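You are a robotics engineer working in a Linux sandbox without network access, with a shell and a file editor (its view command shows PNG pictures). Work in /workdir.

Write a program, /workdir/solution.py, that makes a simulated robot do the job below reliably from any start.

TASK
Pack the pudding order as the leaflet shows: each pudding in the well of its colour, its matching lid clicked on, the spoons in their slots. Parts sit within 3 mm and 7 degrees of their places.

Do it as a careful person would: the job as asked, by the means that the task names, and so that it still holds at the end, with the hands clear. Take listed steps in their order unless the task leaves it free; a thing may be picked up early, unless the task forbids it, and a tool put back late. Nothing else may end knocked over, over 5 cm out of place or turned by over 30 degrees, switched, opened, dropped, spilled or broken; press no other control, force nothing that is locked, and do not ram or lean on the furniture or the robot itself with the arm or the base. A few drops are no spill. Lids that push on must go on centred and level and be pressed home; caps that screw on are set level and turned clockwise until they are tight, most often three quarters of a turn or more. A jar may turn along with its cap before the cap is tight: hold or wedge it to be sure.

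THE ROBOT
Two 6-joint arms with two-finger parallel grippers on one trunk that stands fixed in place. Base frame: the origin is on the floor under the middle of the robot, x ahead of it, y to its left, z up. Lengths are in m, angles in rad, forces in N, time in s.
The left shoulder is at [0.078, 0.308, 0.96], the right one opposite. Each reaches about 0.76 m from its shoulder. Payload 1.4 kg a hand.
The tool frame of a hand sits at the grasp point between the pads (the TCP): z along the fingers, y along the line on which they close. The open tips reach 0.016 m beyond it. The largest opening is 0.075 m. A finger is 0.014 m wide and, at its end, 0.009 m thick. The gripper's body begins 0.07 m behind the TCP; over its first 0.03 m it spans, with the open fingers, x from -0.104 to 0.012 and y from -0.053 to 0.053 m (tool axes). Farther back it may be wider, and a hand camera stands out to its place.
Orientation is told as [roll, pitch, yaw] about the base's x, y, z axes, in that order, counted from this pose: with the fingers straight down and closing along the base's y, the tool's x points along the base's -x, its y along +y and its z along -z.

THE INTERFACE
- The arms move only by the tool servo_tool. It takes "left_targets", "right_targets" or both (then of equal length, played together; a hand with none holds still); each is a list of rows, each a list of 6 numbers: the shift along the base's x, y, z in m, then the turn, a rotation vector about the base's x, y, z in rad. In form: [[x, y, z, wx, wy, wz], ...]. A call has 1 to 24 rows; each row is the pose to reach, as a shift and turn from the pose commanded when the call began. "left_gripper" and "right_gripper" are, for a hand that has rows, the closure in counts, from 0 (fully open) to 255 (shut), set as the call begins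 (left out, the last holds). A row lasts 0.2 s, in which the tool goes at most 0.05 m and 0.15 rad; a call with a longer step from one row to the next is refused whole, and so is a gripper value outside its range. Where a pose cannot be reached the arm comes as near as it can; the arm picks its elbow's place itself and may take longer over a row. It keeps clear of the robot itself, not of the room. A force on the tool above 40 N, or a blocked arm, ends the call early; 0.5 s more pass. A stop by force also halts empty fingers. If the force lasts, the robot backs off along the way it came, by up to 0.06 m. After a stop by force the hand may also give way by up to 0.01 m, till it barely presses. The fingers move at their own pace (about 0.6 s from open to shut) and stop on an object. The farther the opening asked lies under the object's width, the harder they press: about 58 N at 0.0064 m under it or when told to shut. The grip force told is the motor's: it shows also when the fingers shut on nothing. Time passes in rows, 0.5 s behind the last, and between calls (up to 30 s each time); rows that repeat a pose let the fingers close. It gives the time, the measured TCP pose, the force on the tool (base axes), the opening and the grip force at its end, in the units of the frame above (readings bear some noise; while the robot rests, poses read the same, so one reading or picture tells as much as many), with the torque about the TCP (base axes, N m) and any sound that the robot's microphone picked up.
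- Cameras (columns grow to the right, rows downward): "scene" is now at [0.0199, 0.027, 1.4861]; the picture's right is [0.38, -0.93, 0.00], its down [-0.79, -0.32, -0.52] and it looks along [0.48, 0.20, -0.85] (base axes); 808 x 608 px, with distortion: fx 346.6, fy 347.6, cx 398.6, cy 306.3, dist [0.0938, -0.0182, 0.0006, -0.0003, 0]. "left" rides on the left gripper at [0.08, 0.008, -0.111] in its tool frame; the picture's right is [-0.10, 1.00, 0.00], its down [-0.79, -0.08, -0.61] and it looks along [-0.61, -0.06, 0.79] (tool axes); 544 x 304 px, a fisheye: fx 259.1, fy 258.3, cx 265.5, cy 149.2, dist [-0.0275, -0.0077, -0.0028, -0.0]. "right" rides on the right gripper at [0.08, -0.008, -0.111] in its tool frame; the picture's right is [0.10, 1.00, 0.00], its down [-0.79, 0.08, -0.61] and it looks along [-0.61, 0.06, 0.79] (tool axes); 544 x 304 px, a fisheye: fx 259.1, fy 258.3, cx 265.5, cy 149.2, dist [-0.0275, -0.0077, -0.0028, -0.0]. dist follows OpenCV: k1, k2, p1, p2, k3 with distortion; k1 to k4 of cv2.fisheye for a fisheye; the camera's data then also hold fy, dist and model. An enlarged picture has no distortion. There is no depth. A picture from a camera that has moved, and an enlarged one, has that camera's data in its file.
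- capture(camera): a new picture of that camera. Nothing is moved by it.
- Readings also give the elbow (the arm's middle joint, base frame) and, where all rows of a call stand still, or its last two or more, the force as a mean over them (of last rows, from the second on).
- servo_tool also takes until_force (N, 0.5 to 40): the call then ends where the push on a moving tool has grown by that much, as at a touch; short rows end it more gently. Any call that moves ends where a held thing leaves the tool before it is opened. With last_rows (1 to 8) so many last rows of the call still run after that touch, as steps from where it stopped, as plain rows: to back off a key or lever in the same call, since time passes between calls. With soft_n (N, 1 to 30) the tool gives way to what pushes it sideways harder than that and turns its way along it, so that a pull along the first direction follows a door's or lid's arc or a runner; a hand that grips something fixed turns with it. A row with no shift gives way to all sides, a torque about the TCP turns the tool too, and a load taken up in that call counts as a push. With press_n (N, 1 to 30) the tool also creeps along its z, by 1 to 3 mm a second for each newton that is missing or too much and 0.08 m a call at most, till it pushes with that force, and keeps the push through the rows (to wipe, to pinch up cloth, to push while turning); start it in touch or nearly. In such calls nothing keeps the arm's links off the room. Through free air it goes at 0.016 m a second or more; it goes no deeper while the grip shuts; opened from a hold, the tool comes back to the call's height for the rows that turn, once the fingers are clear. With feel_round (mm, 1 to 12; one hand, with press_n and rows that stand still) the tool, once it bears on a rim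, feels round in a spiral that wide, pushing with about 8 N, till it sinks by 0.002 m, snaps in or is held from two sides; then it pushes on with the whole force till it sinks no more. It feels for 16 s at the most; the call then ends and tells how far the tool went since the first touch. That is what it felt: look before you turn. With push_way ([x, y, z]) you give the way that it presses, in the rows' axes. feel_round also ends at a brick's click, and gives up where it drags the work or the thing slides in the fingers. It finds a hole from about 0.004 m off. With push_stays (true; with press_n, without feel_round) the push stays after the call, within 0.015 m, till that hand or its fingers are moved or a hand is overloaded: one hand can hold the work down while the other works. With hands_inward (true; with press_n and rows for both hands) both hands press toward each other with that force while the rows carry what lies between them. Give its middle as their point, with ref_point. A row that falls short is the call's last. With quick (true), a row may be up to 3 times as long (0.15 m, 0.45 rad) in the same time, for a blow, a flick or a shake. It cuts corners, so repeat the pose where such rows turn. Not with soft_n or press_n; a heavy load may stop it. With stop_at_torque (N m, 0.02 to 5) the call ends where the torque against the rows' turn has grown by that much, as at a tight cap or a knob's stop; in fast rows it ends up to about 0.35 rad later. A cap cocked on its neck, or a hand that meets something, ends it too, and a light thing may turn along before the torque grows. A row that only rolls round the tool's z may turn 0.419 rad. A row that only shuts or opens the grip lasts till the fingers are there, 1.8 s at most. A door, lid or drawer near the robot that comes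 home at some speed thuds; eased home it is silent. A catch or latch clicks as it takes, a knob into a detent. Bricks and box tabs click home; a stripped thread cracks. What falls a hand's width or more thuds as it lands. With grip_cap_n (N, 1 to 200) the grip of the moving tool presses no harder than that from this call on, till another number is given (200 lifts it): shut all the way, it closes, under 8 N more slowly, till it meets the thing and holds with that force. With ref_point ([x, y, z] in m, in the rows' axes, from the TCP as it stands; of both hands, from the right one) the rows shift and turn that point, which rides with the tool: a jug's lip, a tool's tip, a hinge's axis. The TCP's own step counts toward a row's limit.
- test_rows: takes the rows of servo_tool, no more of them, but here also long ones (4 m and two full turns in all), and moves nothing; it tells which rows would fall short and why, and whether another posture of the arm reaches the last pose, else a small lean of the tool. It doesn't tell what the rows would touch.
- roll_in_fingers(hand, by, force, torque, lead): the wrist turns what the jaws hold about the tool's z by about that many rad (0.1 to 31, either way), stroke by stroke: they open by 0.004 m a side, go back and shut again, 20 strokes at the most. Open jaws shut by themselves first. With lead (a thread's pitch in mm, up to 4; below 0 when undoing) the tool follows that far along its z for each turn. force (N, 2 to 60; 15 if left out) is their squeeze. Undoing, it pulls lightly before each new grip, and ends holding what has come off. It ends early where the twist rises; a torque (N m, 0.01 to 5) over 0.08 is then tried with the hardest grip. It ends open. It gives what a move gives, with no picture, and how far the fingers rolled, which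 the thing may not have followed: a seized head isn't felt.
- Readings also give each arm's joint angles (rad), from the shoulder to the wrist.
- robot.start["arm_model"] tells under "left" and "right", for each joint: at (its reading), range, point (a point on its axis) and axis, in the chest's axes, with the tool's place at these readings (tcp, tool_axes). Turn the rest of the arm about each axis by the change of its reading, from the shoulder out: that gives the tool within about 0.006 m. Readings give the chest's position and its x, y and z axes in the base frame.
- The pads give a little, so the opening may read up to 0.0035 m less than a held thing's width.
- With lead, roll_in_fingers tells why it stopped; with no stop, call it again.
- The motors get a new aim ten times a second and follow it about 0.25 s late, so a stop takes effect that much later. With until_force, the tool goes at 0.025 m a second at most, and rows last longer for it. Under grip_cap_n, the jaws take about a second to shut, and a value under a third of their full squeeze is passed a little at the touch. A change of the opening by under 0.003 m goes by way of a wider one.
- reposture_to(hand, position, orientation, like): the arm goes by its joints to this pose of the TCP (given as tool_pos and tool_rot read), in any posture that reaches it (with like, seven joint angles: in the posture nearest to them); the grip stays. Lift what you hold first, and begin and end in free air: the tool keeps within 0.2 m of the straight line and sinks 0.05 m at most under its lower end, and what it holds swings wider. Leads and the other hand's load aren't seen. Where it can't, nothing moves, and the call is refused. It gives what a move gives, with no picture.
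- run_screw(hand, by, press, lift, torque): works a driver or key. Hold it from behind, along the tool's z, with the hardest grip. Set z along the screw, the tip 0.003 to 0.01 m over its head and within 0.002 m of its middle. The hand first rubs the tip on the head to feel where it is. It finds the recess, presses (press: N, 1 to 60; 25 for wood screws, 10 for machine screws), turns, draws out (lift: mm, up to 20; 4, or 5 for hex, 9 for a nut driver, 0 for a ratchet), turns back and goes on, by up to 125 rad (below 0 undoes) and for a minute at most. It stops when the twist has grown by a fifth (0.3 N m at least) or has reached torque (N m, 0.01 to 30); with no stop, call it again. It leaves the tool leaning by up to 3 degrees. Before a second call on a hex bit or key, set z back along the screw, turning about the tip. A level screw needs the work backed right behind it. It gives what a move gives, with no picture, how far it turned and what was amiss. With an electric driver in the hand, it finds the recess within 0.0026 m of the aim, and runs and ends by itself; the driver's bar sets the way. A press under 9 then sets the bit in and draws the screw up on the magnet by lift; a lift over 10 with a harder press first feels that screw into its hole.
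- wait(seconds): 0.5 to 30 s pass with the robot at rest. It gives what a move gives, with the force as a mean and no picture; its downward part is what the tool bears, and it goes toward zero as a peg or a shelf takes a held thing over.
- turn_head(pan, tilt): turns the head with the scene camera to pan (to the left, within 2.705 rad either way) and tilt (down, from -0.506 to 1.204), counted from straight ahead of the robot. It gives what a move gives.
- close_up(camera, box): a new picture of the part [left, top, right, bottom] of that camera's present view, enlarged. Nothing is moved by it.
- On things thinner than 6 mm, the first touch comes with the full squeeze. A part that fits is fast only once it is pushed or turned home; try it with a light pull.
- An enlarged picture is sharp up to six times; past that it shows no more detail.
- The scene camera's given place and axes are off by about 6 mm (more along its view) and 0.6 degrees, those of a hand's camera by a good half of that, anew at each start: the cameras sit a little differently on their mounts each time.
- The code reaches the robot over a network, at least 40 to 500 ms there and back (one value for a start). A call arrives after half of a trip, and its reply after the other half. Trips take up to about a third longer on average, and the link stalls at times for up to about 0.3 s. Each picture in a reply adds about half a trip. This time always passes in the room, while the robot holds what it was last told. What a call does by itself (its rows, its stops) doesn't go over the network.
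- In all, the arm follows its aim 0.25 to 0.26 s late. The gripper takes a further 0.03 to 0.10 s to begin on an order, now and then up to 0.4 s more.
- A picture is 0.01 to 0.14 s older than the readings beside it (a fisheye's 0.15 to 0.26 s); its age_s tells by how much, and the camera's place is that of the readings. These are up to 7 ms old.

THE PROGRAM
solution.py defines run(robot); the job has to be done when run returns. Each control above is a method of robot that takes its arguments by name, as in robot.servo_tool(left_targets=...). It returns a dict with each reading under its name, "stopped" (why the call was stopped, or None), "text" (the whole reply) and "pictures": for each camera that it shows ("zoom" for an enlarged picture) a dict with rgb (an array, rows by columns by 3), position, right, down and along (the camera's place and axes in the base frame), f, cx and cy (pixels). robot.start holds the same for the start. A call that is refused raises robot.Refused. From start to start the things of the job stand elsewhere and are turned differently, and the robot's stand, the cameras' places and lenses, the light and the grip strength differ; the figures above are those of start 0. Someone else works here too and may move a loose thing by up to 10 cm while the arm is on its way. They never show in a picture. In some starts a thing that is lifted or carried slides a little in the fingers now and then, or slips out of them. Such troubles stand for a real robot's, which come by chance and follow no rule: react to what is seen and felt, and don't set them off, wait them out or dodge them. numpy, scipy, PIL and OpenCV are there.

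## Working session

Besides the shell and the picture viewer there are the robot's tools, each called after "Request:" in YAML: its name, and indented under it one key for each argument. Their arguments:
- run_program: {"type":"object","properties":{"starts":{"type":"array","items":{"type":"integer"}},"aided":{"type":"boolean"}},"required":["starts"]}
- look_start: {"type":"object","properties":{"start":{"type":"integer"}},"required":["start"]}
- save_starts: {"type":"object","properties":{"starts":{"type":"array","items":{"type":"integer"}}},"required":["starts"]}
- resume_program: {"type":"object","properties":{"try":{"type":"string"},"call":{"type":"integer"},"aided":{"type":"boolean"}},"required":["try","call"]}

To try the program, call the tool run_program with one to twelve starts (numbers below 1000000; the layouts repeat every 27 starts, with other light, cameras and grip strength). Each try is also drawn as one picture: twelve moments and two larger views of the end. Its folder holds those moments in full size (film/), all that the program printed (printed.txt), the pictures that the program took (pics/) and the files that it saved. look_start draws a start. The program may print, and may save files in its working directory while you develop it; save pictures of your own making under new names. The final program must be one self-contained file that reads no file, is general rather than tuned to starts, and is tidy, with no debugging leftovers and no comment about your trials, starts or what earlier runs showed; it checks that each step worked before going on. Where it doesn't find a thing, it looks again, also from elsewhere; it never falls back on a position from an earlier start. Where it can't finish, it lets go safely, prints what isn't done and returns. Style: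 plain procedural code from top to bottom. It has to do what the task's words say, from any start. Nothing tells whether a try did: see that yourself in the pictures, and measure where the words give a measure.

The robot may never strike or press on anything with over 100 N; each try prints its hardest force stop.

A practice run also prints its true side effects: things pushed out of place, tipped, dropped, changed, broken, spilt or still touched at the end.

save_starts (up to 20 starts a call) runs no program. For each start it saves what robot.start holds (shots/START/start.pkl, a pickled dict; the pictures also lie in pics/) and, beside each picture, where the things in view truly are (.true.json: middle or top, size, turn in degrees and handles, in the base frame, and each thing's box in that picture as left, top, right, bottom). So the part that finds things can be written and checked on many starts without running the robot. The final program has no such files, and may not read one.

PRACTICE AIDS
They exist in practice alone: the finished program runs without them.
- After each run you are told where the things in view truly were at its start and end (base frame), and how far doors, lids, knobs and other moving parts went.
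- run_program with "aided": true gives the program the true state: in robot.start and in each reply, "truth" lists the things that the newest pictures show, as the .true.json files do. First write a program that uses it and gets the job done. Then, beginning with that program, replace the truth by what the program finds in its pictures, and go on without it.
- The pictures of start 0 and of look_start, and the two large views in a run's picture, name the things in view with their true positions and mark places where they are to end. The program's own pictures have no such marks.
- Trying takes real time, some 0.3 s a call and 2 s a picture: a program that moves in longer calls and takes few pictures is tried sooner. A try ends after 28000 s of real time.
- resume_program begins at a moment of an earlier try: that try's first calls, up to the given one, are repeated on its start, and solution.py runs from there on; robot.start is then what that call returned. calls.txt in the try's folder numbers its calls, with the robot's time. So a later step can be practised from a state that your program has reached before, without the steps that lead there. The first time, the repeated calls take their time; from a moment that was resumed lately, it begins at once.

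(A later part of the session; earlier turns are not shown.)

View /workdir/runs/023_start95/film.png

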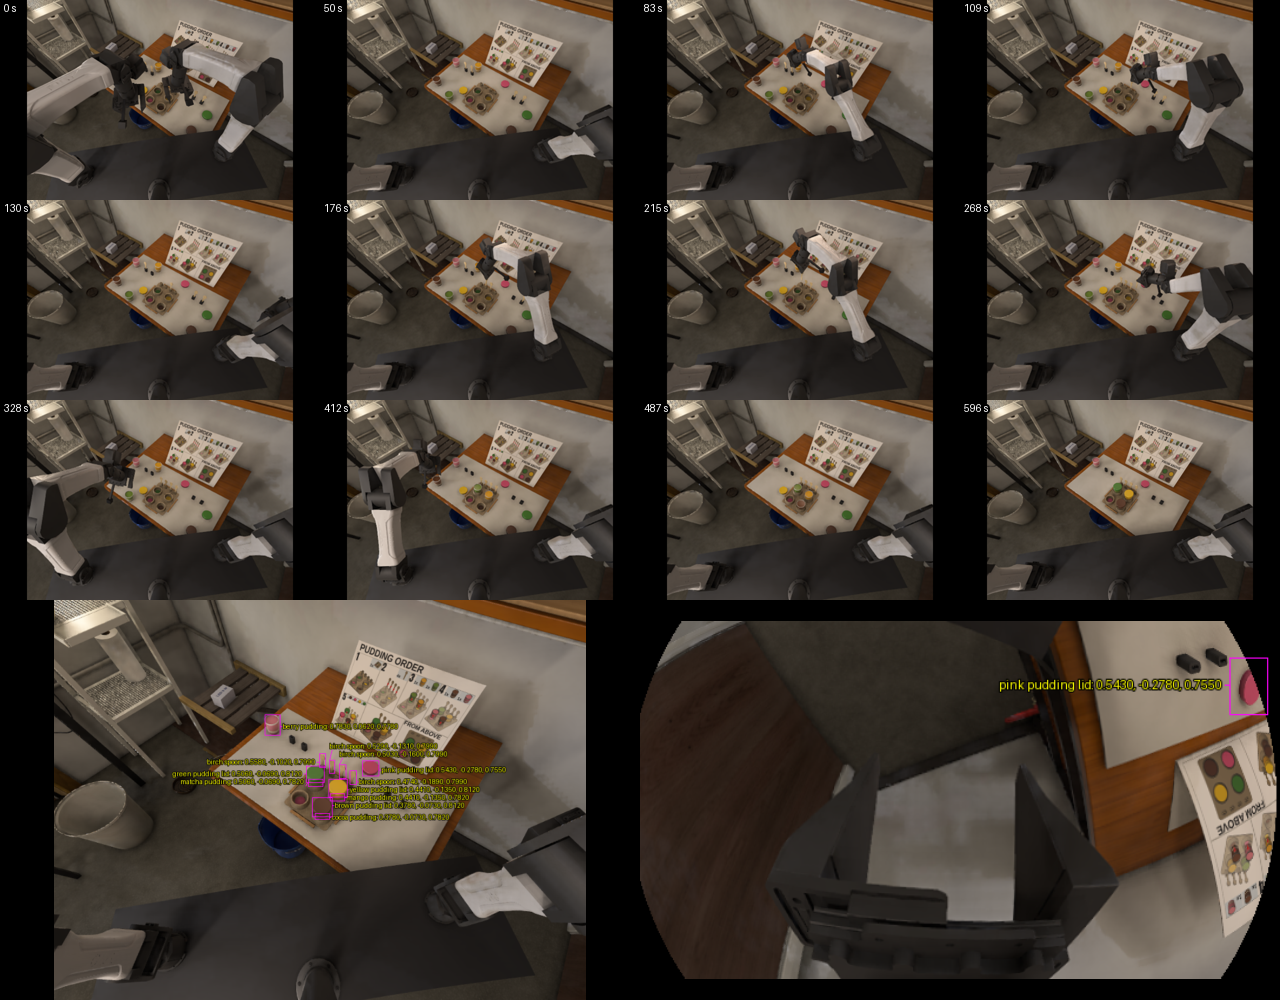

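```bash
cd /workdir && ls && cat build.sh && wc -l src/*.py && cat src/10_head.py src/20_shapes.py
```

```text
__pycache__
anab.py
anab2.py
anab3.py
anab4.py
anab5.py
build.sh
bundle.py
colstat.py
dbg.py
dev.py
exp.py
fit_carrier.py
fit_parts.py
fit_parts2.py
geofit.py
h.sh
harness.py
kin.py
lag.py
lag2.py
lag3.py
lg.sh
liftstat.py
meas.py
mk.sh
mont.py
old
pics
putstat.py
reach.py
runs
seg.sh
shots
show.py
solution.py
spstat.py
src
start0
tmp
tsurvey.py
xlib.py
#!/bin/bash
# build.sh [final]
if [ "$1" = final ]; then cat src/*.py > solution.py; else cat src/*.py dbg.py $1 > solution.py; fi
python3 -m py_compile solution.py && wc -l solution.py
  163 src/10_head.py
  136 src/20_shapes.py
  259 src/30_see.py
  123 src/35_arm.py
  253 src/40_find.py
  220 src/50_plan.py
  125 src/60_move.py
  292 src/70_job.py
 1571 total
"""Pack the pudding order in the leaflet's order: spoons, back puddings, front puddings, lids.

Every part is located by fitting a model of its edges to close-up pictures. The same fits tell how far
each hand truly is from its readings, so all goals are worked out as true poses (4x4 matrices in the
base frame) and turned into readings only when an arm moves. Things are named by pairs such as
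("cup", "mango"), and world["poses"] holds the pose of each thing whose place is known.
"""
import collections
import functools
import itertools

import cv2
import numpy as np
from scipy.spatial.transform import Rotation

# The kit, in metres. A part's frame has its origin in the middle of its foot and z up. The carrier's x points
# from the wells to the spoon slots. The board's frame is that of the carrier as it is first found.
BOARD_Z, DECK_Z = 0.748, 0.895
BOARD_X, BOARD_Y = (-0.155, 0.265), (-0.38, 0.38)
LEAFLET_X, SHELF_X, SHELF_Z = 0.30, 0.20, 1.243
FLOOR = 0.004
WELLS = {"matcha": (0.0255, 0.046), "mango": (0.0255, -0.046), "cocoa": (-0.0625, -0.046), "berry": (-0.0625, 0.046)}
SLOTS = [(0.0873, y) for y in (0.06, 0.02, -0.02, -0.06)]
STANDS = [(0.13, y) for y in (0.24, 0.18, -0.18, -0.24)]
HEIGHT = {"cup": 0.060, "lid": 0.014, "spoon": 0.095, "well": 0.028, "slot": 0.032, "stand": 0.028, "plate": 0.009}
LID_SEAT = 0.053
PARTS = ("spoon", "cup", "lid")
CARRIER = ("plate", "well", "slot")
PLATE, BOARD = ("plate", "carrier"), ("board", "kit")
HOME = {"spoon": "slot", "cup": "well", "lid": "cup"}
ORDER = [("spoon", number) for number in range(4)] + [(kind, flavour) for kind in ("cup", "lid") for flavour in WELLS]

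# Solid shapes as stacks of rounded blocks: half length, half width, corner radius, bore, bottom, top.
BLOCKS = {"cup": [(0, 0, 0.023, 0, 0, 0.02), (0, 0, 0.025, 0, 0.02, 0.045), (0, 0, 0.027, 0, 0.045, 0.06)],
          "lid": [(0, 0, 0.03, 0, 0, 0.014)],
          "spoon": [(0, 0.003, 0.0015, 0, 0, 0.066), (0, 0.0095, 0.0015, 0, 0.066, 0.095)],
          "well": [(0, 0, 0.033, 0.0228, 0, 0.015), (0, 0, 0.031, 0.0228, 0.015, 0.028)],
          "slot": [(0.0035, 0.0068, 0.003, 0, 0, 0.032)],
          "stand": [(0.0045, 0.0078, 0.003, 0, 0, 0.028)],
          "plate": [(0.115, 0.103, 0, 0, 0, 0.009)],
          "deck": [(0.16, 0.43, 0, 0, 0, DECK_Z)],
          "base": [(0, 0, 0.08, 0, -0.1, 0.045)]}

# Colours as the logarithm of red, green and blue over those of the board.
COLOURS = {("cup", "matcha"): (-0.52, -0.30, -0.97), ("cup", "mango"): (0.06, -0.16, -1.22),
           ("cup", "berry"): (-0.08, -0.49, -0.33), ("cup", "cocoa"): (-0.55, -0.91, -1.16),
           ("lid", "matcha"): (-0.84, -0.35, -1.01), ("lid", "mango"): (0.09, -0.10, -1.09),
           ("lid", "berry"): (0.10, -0.61, -0.26), ("lid", "cocoa"): (-0.70, -0.98, -1.08),
           ("well", "matcha"): (-1.03, -0.69, -1.15), ("well", "mango"): (-0.22, -0.40, -1.25),
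           ("well", "berry"): (-0.37, -1.00, -0.72), ("well", "cocoa"): (-1.01, -1.24, -1.34),
           PLATE: (-0.19, -0.28, -0.44)}

# The arm: link lengths, the wrist's place in the tool frame, the joints' ranges and how far off they may read.
ARMS = ("left", "right")
ARM_BASE = {"left": np.array([0.06, 0.3, 0.96]), "right": np.array([0.06, -0.3, 0.96])}
SHOULDER_OUT, UPPER_ARM, FOREARM, WRIST_LINK = 0.02, 0.264, 0.2522, 0.074
WRIST_IN_TOOL, CAMERA_IN_TOOL = np.array([-0.044, 0.0, -0.166]), np.array([0.08, 0.0, -0.111])
JOINT_LOW = np.array([-2.5, -1.536, 0.035, -1.536, -1.536, -2.059])
JOINT_HIGH = np.array([2.5, 2.059, 3.054, 1.536, 1.536, 2.059])
JOINT_DOUBT = np.array([0.008, 0.011, 0.017, 0.047, 0.028, 0.035])
RESTING_PLACE = np.array([0.25, 0.0, 0.01])
FULL_OPENING, EMPTY_OPENING = 0.075, 0.0009
LIGHT_GRIP, FULL_GRIP = 18, 200
POINTING_DOWN = np.diag([-1.0, 1.0, -1.0])
UP = np.array([0.0, 0.0, 1.0])


# ---------------------------------------------------------------- poses

def turn(vector):
    return Rotation.from_rotvec(vector).as_matrix()


def turn_vector(matrix):
    return Rotation.from_matrix(matrix).as_rotvec()


def length(vectors):
    return np.linalg.norm(vectors, axis=-1)


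def unit(vectors):
    return vectors / (length(vectors)[..., None] + 1e-12)


def wrapped(angle):
    return (angle + np.pi) % (2 * np.pi) - np.pi


def pose_of(position=(0, 0, 0), axes=np.eye(3)):
    pose = np.eye(4)
    pose[:3, :3], pose[:3, 3] = axes, position
    return pose


def squared_up(pose):
    return pose_of(pose[:3, 3], turn(turn_vector(pose[:3, :3])))


def spin(angle):
    return pose_of(axes=turn(UP * angle))


def inverse(pose):
    return pose_of(-pose[:3, 3] @ pose[:3, :3], pose[:3, :3].T)


def placed(pose, points):
    return np.asarray(points) @ pose[:3, :3].T + pose[:3, 3]


def seen_from(pose, points):
    return (points - pose[:3, 3]) @ pose[:3, :3]


def shifted(poses, shift):
    poses = poses.copy()
    poses[..., :3, 3] += shift
    return poses


def nudged(poses, twists):
    """The poses after a shift and a turn about their own origins, both in base axes."""
    poses = shifted(poses, twists[..., :3])
    poses[..., :3, :3] = turn(twists[..., 3:]) @ poses[..., :3, :3]
    return poses


def twist_between(start, end):
    return np.r_[end[:3, 3] - start[:3, 3], turn_vector(end[:3, :3] @ start[:3, :3].T)]


def heading(pose):
    return np.arctan2(-pose[0, 1], pose[1, 1])


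def lean(pose):
    return np.arccos(np.clip(pose[2, 2], -1, 1))


def tool_axes(yaw, tilt):
    """Fingers down, then tilted forward about the line on which they close, then turned about the vertical."""
    return turn(UP * yaw) @ turn([0, -tilt, 0]) @ POINTING_DOWN


def named(poses, *kinds):
    return [name for name in poses if name[0] in kinds]


def middle(poses, name):
    return placed(poses[name], UP * HEIGHT.get(name[0], 0) / 2)


def site_in(poses, holder):
    """A site is a pose for a part and what holds it there; None stands for the board."""
    height = {"stand": 0.0, "slot": FLOOR, "well": FLOOR, "cup": LID_SEAT}[holder[0]]
    return {"pose": poses[holder] @ pose_of(UP * height), "holder": holder}


def site_on_board(place):
    return {"pose": pose_of([*place[:2], BOARD_Z]), "holder": None}


# ---------------------------------------------------------------- shapes
# An edge sample is a row of five vectors: its point, its direction, a normal that must face the camera and
# one that must not for it to show, and its cue: how the colour on its left differs from that on its right.

TOP, BOTTOM, OUTSIDE, INSIDE, CHAMFER, ANY = (0, 1), (0, -1), (1, 0), (-1, 0), (0.6, 0.8), (0, 0)
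BRIGHTER, UNKNOWN = np.ones(3), np.zeros(3)
BIRCH = np.array([0.7, 0.3, -0.65])


def outline(radius, half_x=0.0, half_y=0.0, count=64):
    angles = (np.arange(count) + 0.5) * 2 * np.pi / count
    circle = np.c_[np.cos(angles), np.sin(angles)]
    return np.sign(circle) * (half_x, half_y) + radius * circle


def line_edges(starts, ends, facing, averted, cue):
    counts = np.maximum(1, np.round(length(ends - starts) / 0.002)).astype(int)
    shares = np.concatenate([(np.arange(count) + 0.5) / count for count in counts])[:, None]
    rows = np.stack(np.broadcast_arrays(starts, ends - starts, facing, averted, unit(cue)), 1).repeat(counts, 0)
    rows[:, 0] += shares * rows[:, 1]
    rows[:, 1] = unit(rows[:, 1])
    return rows


def rim_edges(points, height, facing, averted, cue):
    """A level, counter-clockwise rim. Its normals are given by their outward and upward parts."""
    starts = np.c_[points, np.full(len(points), height)]
    ends = np.roll(starts, -1, 0)
    out = unit(np.cross(ends - starts, UP))
    return line_edges(starts, ends, facing[0] * out + facing[1] * UP, averted[0] * out + averted[1] * UP, cue)


def side_edges(lower, low, upper, high, cue):
    """The silhouettes of a wall between two rims."""
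    starts, ends = np.c_[lower, np.full(len(lower), low)], np.c_[upper, np.full(len(upper), high)]
    after = unit(np.cross(np.roll(starts, -1, 0) - starts, ends - starts))
    before = np.roll(after, 1, 0)
    return np.vstack([line_edges(starts, ends, before, after, cue), line_edges(starts, ends, after, before, -cue)])


def slab_edges(points, low, high, cue):
    return np.vstack([rim_edges(points, high, TOP, OUTSIDE, cue), rim_edges(points, high, OUTSIDE, TOP, -cue),
                      rim_edges(points, low, OUTSIDE, BOTTOM, cue), rim_edges(points, low, BOTTOM, OUTSIDE, -cue),
                      side_edges(points, low, points, high, cue)])


def cup_edges(tint):
    def wall(height):
        return outline(0.0221 + 0.081 * height)

    return np.vstack([rim_edges(outline(0.0254), 0.0548, INSIDE, ANY, tint),
                      rim_edges(outline(0.0257), 0.06, TOP, INSIDE, tint),
                      rim_edges(outline(0.027), 0.0598, TOP, OUTSIDE, UNKNOWN),
                      rim_edges(outline(0.027), 0.0598, OUTSIDE, TOP, UNKNOWN),
                      rim_edges(wall(0.0547), 0.0547, OUTSIDE, ANY, -tint),
                      rim_edges(wall(0.022), 0.022, OUTSIDE, ANY, tint),
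                      rim_edges(wall(0.0116), 0.0116, OUTSIDE, ANY, -tint),
                      rim_edges(wall(0.0), 0.001, OUTSIDE, BOTTOM, tint),
                      side_edges(wall(0.022), 0.022, wall(0.052), 0.052, tint)])


def lid_edges(tint):
    top, skirt = outline(0.0282), outline(0.03)
    return np.vstack([rim_edges(top, 0.014, TOP, CHAMFER, tint), rim_edges(top, 0.014, CHAMFER, ANY, UNKNOWN),
                      rim_edges(skirt, 0.0123, CHAMFER, OUTSIDE, tint), rim_edges(skirt, 0.0123, OUTSIDE, ANY, UNKNOWN),
                      rim_edges(skirt, 0, OUTSIDE, BOTTOM, tint), side_edges(skirt, 0.001, skirt, 0.012, tint)])


def well_edges(tint):
    return np.vstack([rim_edges(outline(0.034), FLOOR, (1, 0.2), ANY, UNKNOWN),
                      side_edges(outline(0.034), FLOOR, outline(0.03), 0.028, UNKNOWN),
                      rim_edges(outline(0.03), 0.028, TOP, ANY, UNKNOWN),
                      rim_edges(outline(0.0269), 0.028, TOP, ANY, -BRIGHTER),
                      rim_edges(outline(0.0245), 0.025, (-0.65, 0.76), ANY, -BRIGHTER),
                      rim_edges(outline(0.018, count=32), FLOOR, TOP, ANY, tint)])


def spoon_edges():
    bowl, tip = np.linspace(-1.149, np.pi + 1.149, 33), np.linspace(-0.0045, 0.0045, 19)
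    shape = np.vstack([np.c_[tip, np.interp(np.abs(tip), (0.003, 0.0045), (0, 0.004))],
                       np.c_[0.011 * np.cos(bowl), 0.0787 + 0.0159 * np.sin(bowl)]])
    edges = slab_edges(shape, -0.00125, 0.00125, BIRCH)
    edges[:, :4] = np.roll(edges[:, :4], 1, 2)
    return edges


def finger_edges(side):
    """The outline of a fingertip as the hand's camera sees it; the origin is on the pad."""
    corners = np.array([(-0.02, 0, -0.0028), (-0.006, 0, 0.015), (0.006, 0, 0.0152), (0.006, 0.0023, 0.0152),
                        (0.006, 0.0069, -0.0098), (0.006, 0.012, -0.0225)]) * (1, side, 1)
    return line_edges(corners[:-1], corners[1:], np.array([1.0, 0, -1]), 0 * UP, side * BRIGHTER)


@functools.cache
def edges_of(name):
    kind, label = name
    tint = np.array(COLOURS.get(name, (0, 0, 0)), float)
    tint -= 0.8 * tint.mean()
    if kind in ("cup", "lid", "well"):
        return {"cup": cup_edges, "lid": lid_edges, "well": well_edges}[kind](tint)
    if kind == "spoon":
        return spoon_edges()
    if kind == "finger":
        return finger_edges(label[1])
    if kind == "stand":
        return slab_edges(outline(0.003, 0.0044, 0.0073, 16), 0, 0.0282, -BRIGHTER)
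    if kind == "slot":
        return np.vstack([rim_edges(outline(0.003, 0.0035, 0.0069, 8), 0.0318, TOP, ANY, BRIGHTER),
                          rim_edges(outline(0.001, 0.0031, 0.0062, 4), 0.032, TOP, ANY, -BRIGHTER)])
    edges = rim_edges(outline(0.0123, 0.0901, 0.0777, 24), FLOOR, TOP, ANY, UNKNOWN)
    return edges[(np.abs(edges[:, 0, :2]) > (0.068, 0.056)).all(1)]


def distance_to(kind, points):
    """The distance of points, given in a thing's own frame, from that thing; negative inside it."""
    x, y, z = np.moveaxis(points, -1, 0)
    nearest = np.inf
    for half_x, half_y, radius, bore, bottom, top in BLOCKS[kind]:
        along, across = np.abs(x) - half_x, np.abs(y) - half_y
        beside = np.hypot(np.maximum(along, 0), np.maximum(across, 0)) + np.minimum(np.maximum(along, across), 0)
        beside = np.maximum(beside - radius, bore - beside) if bore else beside - radius
        above = np.maximum(z - top, bottom - z)
        gap = np.hypot(np.maximum(beside, 0), np.maximum(above, 0)) + np.minimum(np.maximum(beside, above), 0)
        nearest = np.minimum(nearest, gap)
    return nearest


def blocks_view(name, points):
    """Which of these points, given in a thing's own frame, lie inside it."""
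    if name[0] != "finger":
        return distance_to(name[0], points) < 0
    x, y, z = np.moveaxis(points * (1, name[1][1], 1), -1, 0)
    return ((z < 0.019) & (z > -0.07) & (x < 0.008) & (x > np.minimum(z - 0.025, 2 * z))
            & (y > -0.0015) & (y < np.maximum(0.0075 - 0.18 * z, 0.005 - 0.45 * z)))
```

```bash
cd /workdir && cat src/30_see.py src/35_arm.py
```

```text
# ---------------------------------------------------------------- pictures

def camera_pose(picture):
    return squared_up(pose_of(picture["position"], np.array([picture["right"], picture["down"], picture["along"]]).T))


def close_up(robot, world, camera, points):
    """An enlarged picture that takes in these points, as far as the camera can see them."""
    lens, name = robot.start["pictures"][camera], ("camera", camera)
    size, centre = np.array(lens["rgb"].shape[1::-1]), np.array([lens["cx"], lens["cy"]])
    local = seen_from(world["poses"][name], points)
    flat = np.clip(local[:, :2] / np.maximum(local[:, 2:], 0.01), -1.4, 1.4)

    def raw_pixels(spots):
        radius = length(spots)
        bent = np.arctan(radius) if lens["model"] == "fisheye" else radius
        bent = bent * (1 + lens["dist"][0] * bent ** 2 + lens["dist"][1] * bent ** 4)
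        return centre + lens["f"] * unit(spots) * bent[:, None]

    low, high = flat.min(0), flat.max(0)
    aim, half = (low + high) / 2, np.maximum((high - low) / 2, 0.1)
    if camera != "scene":
        # A hand's close-up is a square as wide as its box, so a wider box also sees farther up and down.
        aim[1] = np.clip(aim[1], -0.5, 0.5)
        half = np.array([max(half[0], aim[1] - low[1], high[1] - aim[1]), 0.08])
    corners = raw_pixels(aim + half * np.array([(-1, -1), (1, -1), (1, 1), (-1, 1)]))
    box = np.r_[np.clip(corners.min(0), 0, size - 24), np.clip(corners.max(0), 24, size)]
    picture = robot.close_up(camera=camera, box=box.round().astype(int).tolist())["pictures"]["zoom"]
    return {"camera": name, "given": camera_pose(picture), "f": picture["f"],
            "centre": np.array([picture["cx"], picture["cy"]]),
            "image": cv2.GaussianBlur(picture["rgb"].astype(np.float32) + 8, (0, 0), 0.8)}


def ball(centre, radius):
    return centre + radius * np.vstack([np.eye(3), -np.eye(3)])


def project(poses, view, points):
    local = seen_from(poses[view["camera"]], points)
    return view["f"] * local[..., :2] / np.maximum(local[..., 2:], 1e-3) + view["centre"]


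def in_picture(view, pixels, border=4):
    return ((pixels > border) & (pixels < np.array(view["image"].shape[1::-1]) - 1 - border)).all(-1)


def colours_at(view, pixels):
    pixels = pixels.astype(np.float32)
    return cv2.remap(view["image"], pixels[..., 0], pixels[..., 1], cv2.INTER_LINEAR, borderMode=cv2.BORDER_REPLICATE)


def unobstructed(poses, view, points, owner=None):
    """Which points no known thing hides from the camera."""
    rays = poses[view["camera"]][:3, 3] - points
    at_deck_level = points + rays * np.clip((DECK_Z - 0.002 - points[:, 2:]) / np.maximum(rays[:, 2:], 1e-3), 0, 1)
    far, rays, free = length(rays), unit(rays), distance_to("deck", at_deck_level) > 0
    for name in named(poses, *PARTS, "well", "slot", "stand", "finger"):
        if name == owner and name[0] != "well":
            continue
        offsets = middle(poses, name) - points
        radius = {"finger": 0.075, "slot": 0.021, "stand": 0.02, "well": 0.036}.get(name[0], 0.048)
        closest = np.clip((offsets * rays).sum(1), 0, far)
        near = free & (length(offsets - rays * closest[:, None]) < radius)
        if near.any():
            steps = closest[near, None] + np.arange(-radius, radius, 0.0025)
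            steps = np.clip(steps, 0.005 if name == owner else 0.001, far[near, None])
            passed = points[near, None] + steps[..., None] * rays[near, None]
            free[near] = ~blocks_view(name, seen_from(poses[name], passed)).any(1)
    return free


def visible_edges(poses, view, name):
    edges = edges_of(name)
    to_camera = seen_from(poses[name], poses[view["camera"]][:3, 3]) - edges[:, 0]
    edges = edges[((edges[:, 2] * to_camera).sum(1) > 0) & ((edges[:, 3] * to_camera).sum(1) <= 0)
                  & (np.abs((edges[:, 1] * unit(to_camera)).sum(1)) < 0.97)]
    edges = edges[in_picture(view, project(poses, view, placed(poses[name], edges[:, 0])))]
    return edges[unobstructed(poses, view, placed(poses[name], edges[:, 0]), name)]


def edges_in_picture(poses, view, name, edges):
    """The pixels of edge samples, and the unit normals that point to their left."""
    pixels = project(poses, view, placed(poses[name], edges[:, 0]))
    along = unit(project(poses, view, placed(poses[name], edges[:, 0] + 1e-4 * edges[:, 1])) - pixels)
    return pixels, along[:, ::-1] * (1, -1)


def contrast(steps, cues):
    """How well colour steps (samples, ..., 3) speak for an edge: best if they follow the samples' cues."""
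    anyway = np.where(cues.any(1), 0.35, 0.7).reshape(-1, *[1] * (steps.ndim - 2))
    return np.maximum(np.einsum("n...c,nc->n...", steps, cues), anyway * length(steps))


# ---------------------------------------------------------------- fitting
# A mover is a group of things that may be off together, by about so much along and about a frame's axes.
# A match ties edge samples of one thing to the places where one view may show them: for each sample a
# pixel, a normal, and a few offsets along that normal, each with a merit from 0 to 1.


def mover(names, frame, shift, tilt):
    return {"names": list(names), "frame": squared_up(frame), "moved": np.zeros(6),
            "sigma": np.r_[np.ones(3) * shift, np.ones(3) * tilt]}


def on_board_mover(poses, names, shift, yaw=1e-4):
    return mover(names, pose_of(middle(poses, names[0])), (shift, shift, 0.0002), (0.002, 0.002, yaw))


def nearby_edges(poses, view, name, reach):
    """Match each visible sample to the best edges that lie within that distance of it."""
    edges = visible_edges(poses, view, name)
    if not len(edges):
        return []
    pixels, normals = edges_in_picture(poses, view, name, edges)
    scale = view["f"] / seen_from(poses[view["camera"]], placed(poses[name], edges[:, 0]))[:, 2].mean()
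    grain = max(1.0, 0.0003 * scale)
    count = max(6, int(2 * reach * scale / grain)) + 2
    offsets = np.arange(-count, count + 1) / 2
    line = pixels[:, None] + grain * offsets[:, None] * normals[:, None]
    profile = sum(colours_at(view, line + slide * grain * normals[:, None, ::-1] * (1, -1)) for slide in (-1.5, 0, 1.5))
    strength = contrast(2 * (profile[:, 2:] - profile[:, :-2]) / (profile[:, 2:] + profile[:, :-2] + 60), edges[:, 4])
    before, here, after = strength[:, :-2], strength[:, 1:-1], strength[:, 2:]
    merits = np.where((here >= before) & (here > after), np.tanh(np.maximum(here - 0.012, 0) / 0.06), 0)
    offsets = offsets[2:-2] + (0.25 * (before - after) / np.minimum(before - 2 * here + after, -1e-6)).clip(-0.5, 0.5)
    best = np.arange(len(edges))[:, None], np.argsort(-merits)[:, :5]
    return [{"view": view, "name": name, "points": edges[:, 0], "pixels": pixels, "normals": normals / grain,
             "offsets": offsets[best], "merits": merits[best]}]


def swept_edges(poses, view, names, span):
    """Match these things' edges as one pattern, which may lie up to span away across the line of sight."""
    shown = {name: visible_edges(poses, view, name) for name in names}
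    stride = 1 + sum(map(len, shown.values())) // 220
    shown = {name: edges[::stride] for name, edges in shown.items() if len(edges)}
    if not shown:
        return []
    points = np.vstack([placed(poses[name], edges[:, 0]) for name, edges in shown.items()])
    cues = np.vstack([edges[:, 4] for edges in shown.values()]).astype(np.float32)

    # Look at the pattern square on, at one pixel a millimetre.
    eye = poses[view["camera"]]
    sight = unit(seen_from(eye, points)).mean(0)
    distance = np.median(length(points - eye[:3, 3]))
    aimed = turn(unit(np.cross(UP, sight)) * np.arccos(unit(sight)[2]))
    frontal = {"camera": "frontal", "f": 1000 * distance, "centre": np.zeros(2)}
    posed = {**poses, "frontal": eye @ pose_of(axes=aimed)}
    spots, normals = map(np.vstack, zip(*(edges_in_picture(posed, frontal, *item) for item in shown.items())))

    def original(pixels):
        rays = np.dstack([pixels, np.full(pixels.shape[:2], frontal["f"])]) @ aimed.T
        return view["f"] * rays[..., :2] / np.maximum(rays[..., 2:], 1) + view["centre"]

    steps = int(1000 * span)
    spots = np.clip(spots, -400, 400)
    corner = np.floor(1.2 * spots.min(0).clip(max=0) - steps - 0.2 * np.abs(spots).max() - 2)
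    size = 1.2 * spots.max(0).clip(min=0) + steps + 0.2 * np.abs(spots).max() + 3 - corner
    grid = np.dstack(np.meshgrid(np.arange(size[0]), np.arange(size[1]))) + corner
    smooth = {"image": cv2.GaussianBlur(view["image"], (0, 0), 0.5 * view["f"] / frontal["f"])}
    image = cv2.GaussianBlur(np.log(colours_at(smooth, original(grid))), (0, 0), 0.8)
    slopes = [np.lib.stride_tricks.sliding_window_view(slope, (2 * steps + 1, 2 * steps + 1), (0, 1))
              for slope in np.gradient(image, axis=(1, 0))]
    shifts = np.arange(-steps, steps + 1)
    likely = 1 - 0.2 * (shifts ** 2 + shifts[:, None] ** 2) / steps ** 2

    # A wide pattern is also tried a little turned, nearer and farther.
    extent = np.sqrt((spots ** 2).sum(1).mean())
    count = min(2, int(extent * span / distance / 3))
    variants = np.arange(-count, count + 1) * 0.2 * span / distance / max(count, 1)
    best = (-np.inf,)
    for roll, scale in itertools.product(2 * variants, 1 + variants):
        tried = scale * spots @ turn(UP * roll)[:2, :2]
        columns, rows = np.clip(np.round(tried - corner - steps).astype(int), 0, np.array(slopes[0].shape[1::-1]) - 1).T
        across = sum(slope[rows, columns] * normal[:, None, None, None]
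                     for slope, normal in zip(slopes, normals.T.astype(np.float32)))
        score = np.tanh(contrast(np.moveaxis(across, 1, -1), cues) / 0.04).mean(0) * likely
        row, column = np.unravel_index(score.argmax(), score.shape)
        best = max(best, (score.max(), (tried + (shifts[column], shifts[row])).tolist()))
    targets = np.split(original(np.array([best[1]]))[0], np.cumsum([len(edges) for edges in shown.values()]))
    return [{"view": view, "name": name, "points": edges[:, 0], "pixels": pixels, "normals": np.tile(way, (len(edges), 1)),
             "offsets": np.zeros((len(edges), 1)), "merits": np.full((len(edges), 1), 0.1)}
            for (name, edges), pixels in zip(shown.items(), targets) for way in np.eye(2)]


def misfits(poses, movers, match):
    """How far a match's samples lie from their edges, and how that changes as each mover goes by one sigma."""
    view, normals = match["view"], match["normals"]
    points = placed(poses[match["name"]], match["points"])
    local = seen_from(poses[view["camera"]], points)
    errors = ((project(poses, view, points) - match["pixels"]) * normals).sum(1)[:, None] - match["offsets"]
    pulls = view["f"] / local[:, 2:] * np.c_[normals, -(normals * local[:, :2]).sum(1) / local[:, 2]]
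    pulls = pulls @ poses[view["camera"]][:3, :3].T
    slopes = np.zeros((len(points), len(movers), 6))
    for number, one in enumerate(movers):
        if moves(one, match):
            axes, origin = one["frame"][:3, :3], one["frame"][:3, 3]
            slopes[:, number] = moves(one, match) * np.c_[pulls @ axes, np.cross(points - origin, pulls) @ axes] * one["sigma"]
    return errors, slopes.reshape(len(points), -1), match["merits"]


def moves(one, match):
    return (match["name"] in one["names"]) - (match["view"]["camera"] in one["names"])


def settle(poses, movers, matches, tolerances, tries=1):
    """Move the movers, as little as their sigmas suggest, so that the matches agree. Edges that run close
    together are easily mistaken for each other, so the best of several tries from scattered guesses counts."""
    rows = [misfits(poses, movers, match) for match in matches if any(moves(one, match) for one in movers)]
    if not rows:
        return
    errors, slopes, merits = map(np.vstack, zip(*rows))
    moved, prior = np.concatenate([one["moved"] for one in movers]), np.eye(slopes.shape[1])
    scatter = np.linalg.cholesky(np.linalg.inv(prior / 2 + slopes.T @ slopes / len(slopes) / 36))
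    steps = np.random.default_rng(0).normal(size=(tries, len(moved))) @ scatter.T * (np.arange(tries) > 0)[:, None]
    for tolerance in tolerances:
        off = errors + (steps @ slopes.T)[..., None]
        agreement = merits / (1 + (off / tolerance) ** 2) ** 2
        weights = (agreement * (agreement == agreement.max(2, keepdims=True))) / 4
        normal = prior + (slopes.T * weights.sum(2)[:, None]) @ slopes
        steps -= np.linalg.solve(normal, ((weights * off).sum(2) @ slopes + steps + moved)[..., None])[..., 0]
    best = steps[(agreement.max(2).sum(1) / 4 - ((steps + moved) ** 2).sum(1) / 2).argmax()]
    for one, step in zip(movers, best.reshape(-1, 6)):
        frame = one["frame"] @ pose_of((step * one["sigma"])[:3], turn((step * one["sigma"])[3:]))
        for name in one["names"]:
            poses[name] = frame @ inverse(one["frame"]) @ poses[name]
        one["frame"], one["moved"] = frame, one["moved"] + step


def fit(poses, views, names, movers, sweeps=()):
    """Fit these things to the views. Each sweep (view, names, span) first finds some of them roughly.
    Gives the new poses and, for each camera and thing, how many edge samples should show and how many do."""
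    def matched(reach):
        return [match for view in views for name in names for match in nearby_edges(poses, view, name, reach)]

    poses, rough = dict(poses), []
    for view, group, span in sweeps:
        rough = [match for match in rough if match["view"] is not view or match["name"] not in group]
        rough += swept_edges(poses, view, group, span)
        for _ in range(2):
            settle(poses, movers, rough, [np.inf])
    for reach, tries in ((0.007, 120), (0.0035, 40)):
        matches = matched(reach)
        for one in movers:
            settle(poses, [one], matches, (6, 4, 3, 2, 1.5, 1.5), tries)
    matches = matched(0.0012)
    for _ in range(2):
        settle(poses, movers, matches, (2, 1.5, 1.5))
    support = {(view["camera"][1], name): np.zeros(2) for view in views for name in names}
    for match in matches:
        errors, _, merits = misfits(poses, movers, match)
        support[match["view"]["camera"][1], match["name"]] += len(merits), ((np.abs(errors) < 1.2) & (merits > 0)).any(1).sum()
    return poses, support


def backing(support, camera, names):
    """The share of these things' edge samples that a camera confirmed; small samples count for less."""
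    expected, confirmed = sum((support.get((camera, name), 0) for name in names), np.zeros(2))
    return confirmed / max(expected, 0.5 * expected + 12)


# ---------------------------------------------------------------- the arms and their errors

def arm_posture(arm, tools):
    """For an array of tool poses: the joint angles, the reach that is left over, and each joint's axis and place."""
    tool_x, tool_z = tools[:, :3, 0], tools[:, :3, 2]
    wrist = tools[:, :3, 3] + tools[:, :3, :3] @ WRIST_IN_TOOL
    outward = unit((wrist - ARM_BASE[arm]) * (1, 1, 0))
    sideways = np.cross(UP, outward)

    def raised(angle):
        return np.sin(angle)[:, None] * outward + np.cos(angle)[:, None] * UP

    pitch = np.arctan2((tool_z * outward).sum(1), tool_z[:, 2]) % (2 * np.pi)
    swing = np.arcsin(np.clip((tool_z * sideways).sum(1), -1, 1))
    unrolled = raised(pitch + np.pi / 2)
    roll = np.arctan2((tool_x * np.cross(tool_z, unrolled)).sum(1), (tool_x * unrolled).sum(1))
    near_end, far_end = ARM_BASE[arm] + SHOULDER_OUT * outward, wrist - WRIST_LINK * raised(pitch)
    span = far_end - near_end
    bend = np.arccos(np.clip((length(span) ** 2 - UPPER_ARM ** 2 - FOREARM ** 2) / (2 * UPPER_ARM * FOREARM), -1, 1))
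    shoulder = (np.arctan2((span * outward).sum(1), span[:, 2])
                - np.arctan2(FOREARM * np.sin(bend), UPPER_ARM + FOREARM * np.cos(bend)))
    elbow = bend + 0.24
    return {"joints": np.c_[np.arctan2(outward[:, 1], outward[:, 0]), shoulder, elbow, pitch - shoulder - elbow, swing, roll],
            "spare": UPPER_ARM + FOREARM - length(span),
            "axes": np.stack(np.broadcast_arrays(UP, sideways, sideways, sideways, unrolled, tool_z), 1),
            "places": np.stack(np.broadcast_arrays(ARM_BASE[arm], near_end, near_end + UPPER_ARM * raised(shoulder),
                                                   far_end, wrist, wrist), 1)}


def error_modes(arm, tools):
    """Twists of the tool, each of a likely size, that come from an offset in a joint, the hand or the base.
    The position reads truest where the arm rests, so the shifts from a joint's offset count from there."""
    tools = np.concatenate([tools, [pose_of(ARM_BASE[arm] + RESTING_PLACE, POINTING_DOWN)]])
    posture = arm_posture(arm, tools)
    axes = posture["axes"] * JOINT_DOUBT[:, None]
    shifts = np.cross(axes, tools[:, None, :3, 3] - posture["places"])
    modes = np.zeros((len(tools), 12, 6))
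    modes[:, :6] = np.dstack([shifts - shifts[-1], axes])
    modes[:, 6:9, 3:] = 0.012 * tools[:, :3, :3].transpose(0, 2, 1)
    modes[:, 9:, :3] = 0.005 * np.eye(3)
    return modes[:-1]


def trust_in_last_look(hand, readings):
    apart = (length(readings[:, :3, 3] - hand["seen at"][:3, 3]) / 0.25) ** 2
    return np.exp(-apart - ((readings[:, :3, :3] - hand["seen at"][:3, :3]) ** 2).sum((1, 2)) / 3)


def reading_error(world, arm, readings):
    """The twists that lead from readings to true poses: a model fitted to all looks, plus the last one's rest."""
    hand = world[arm]
    return (np.linalg.solve(hand["normal"], hand["pull"]) @ error_modes(arm, readings)
            + trust_in_last_look(hand, readings)[:, None] * hand["rest"])


def reading_for(world, arm, tools):
    return nudged(tools, -reading_error(world, arm, tools))


def learn_error(world, arm, true_pose):
    hand = world[arm]
    error, modes = twist_between(hand["reading"], true_pose), error_modes(arm, hand["reading"][None])[0]
    weighted = modes / np.repeat([0.003, 0.008], 3) ** 2
    hand["normal"], hand["pull"] = hand["normal"] + weighted @ modes.T, hand["pull"] + weighted @ error
    hand["rest"], hand["seen at"] = error - np.linalg.solve(hand["normal"], hand["pull"]) @ modes, hand["reading"]


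def doubt(world, arm):
    """How far off the hand's estimated pose may be: a shift and a turn."""
    hand = world[arm]
    modes = error_modes(arm, hand["reading"][None])[0]
    spread = np.sqrt(np.diag(modes.T @ np.linalg.solve(hand["normal"], modes))).reshape(2, 3).max(1)
    return np.hypot(spread, np.array([0.005, 0.012]) * (1 - 0.6 * trust_in_last_look(hand, hand["reading"][None])))


def fingers(arm):
    return [("finger", (arm, side)) for side in (1, -1)]


def refresh(world):
    """Put the hands, and all that rides on them, where the readings say they truly are."""
    poses = world["poses"]
    for arm in ARMS:
        hand = world[arm]
        tool = nudged(hand["reading"], reading_error(world, arm, hand["reading"][None])[0])
        poses["hand", arm], poses["camera", arm] = tool, tool @ hand["mount"]
        for name in fingers(arm):
            poses[name] = tool @ pose_of([0, name[1][1] * max(hand["opening"], 0.003) / 2, 0])
        if hand["holds"]:
            poses[hand["holds"]] = tool @ hand["grip"]


def read_pose(reply, arm):
    axes = Rotation.from_euler("xyz", reply[arm + "_tool_rot"]).as_matrix() @ POINTING_DOWN
    return pose_of(reply[arm + "_tool_pos"], axes)


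def take_readings(world, reply):
    for arm in ARMS:
        world[arm].update(reading=read_pose(reply, arm), opening=reply[arm + "_gripper_width"])
    refresh(world)


def forget(world, name):
    """Note that a part is not where it was thought to be."""
    world["poses"].pop(name, None)
    world["holder"].pop(name, None)
    world["done"].discard(name)


def new_world(start):
    """All that is known of the room. "holder" tells what a part sits in or on."""
    world = {"poses": {("deck", "robot"): np.eye(4), ("camera", "scene"): camera_pose(start["pictures"]["scene"])},
             "holder": {}, "done": set(), "snapped": set(), "failed": [], "scene error": np.eye(4)}
    for arm in ARMS:
        world["poses"]["base", arm] = pose_of(ARM_BASE[arm])
        mount = inverse(read_pose(start, arm)) @ camera_pose(start["pictures"][arm])
        world[arm] = {"given mount": mount, "mount": mount, "calibrated": False, "normal": np.eye(12),
                      "pull": np.zeros(12), "rest": np.zeros(6), "seen at": np.eye(4), "holds": None, "grip": None}
    take_readings(world, start)
    return world
```

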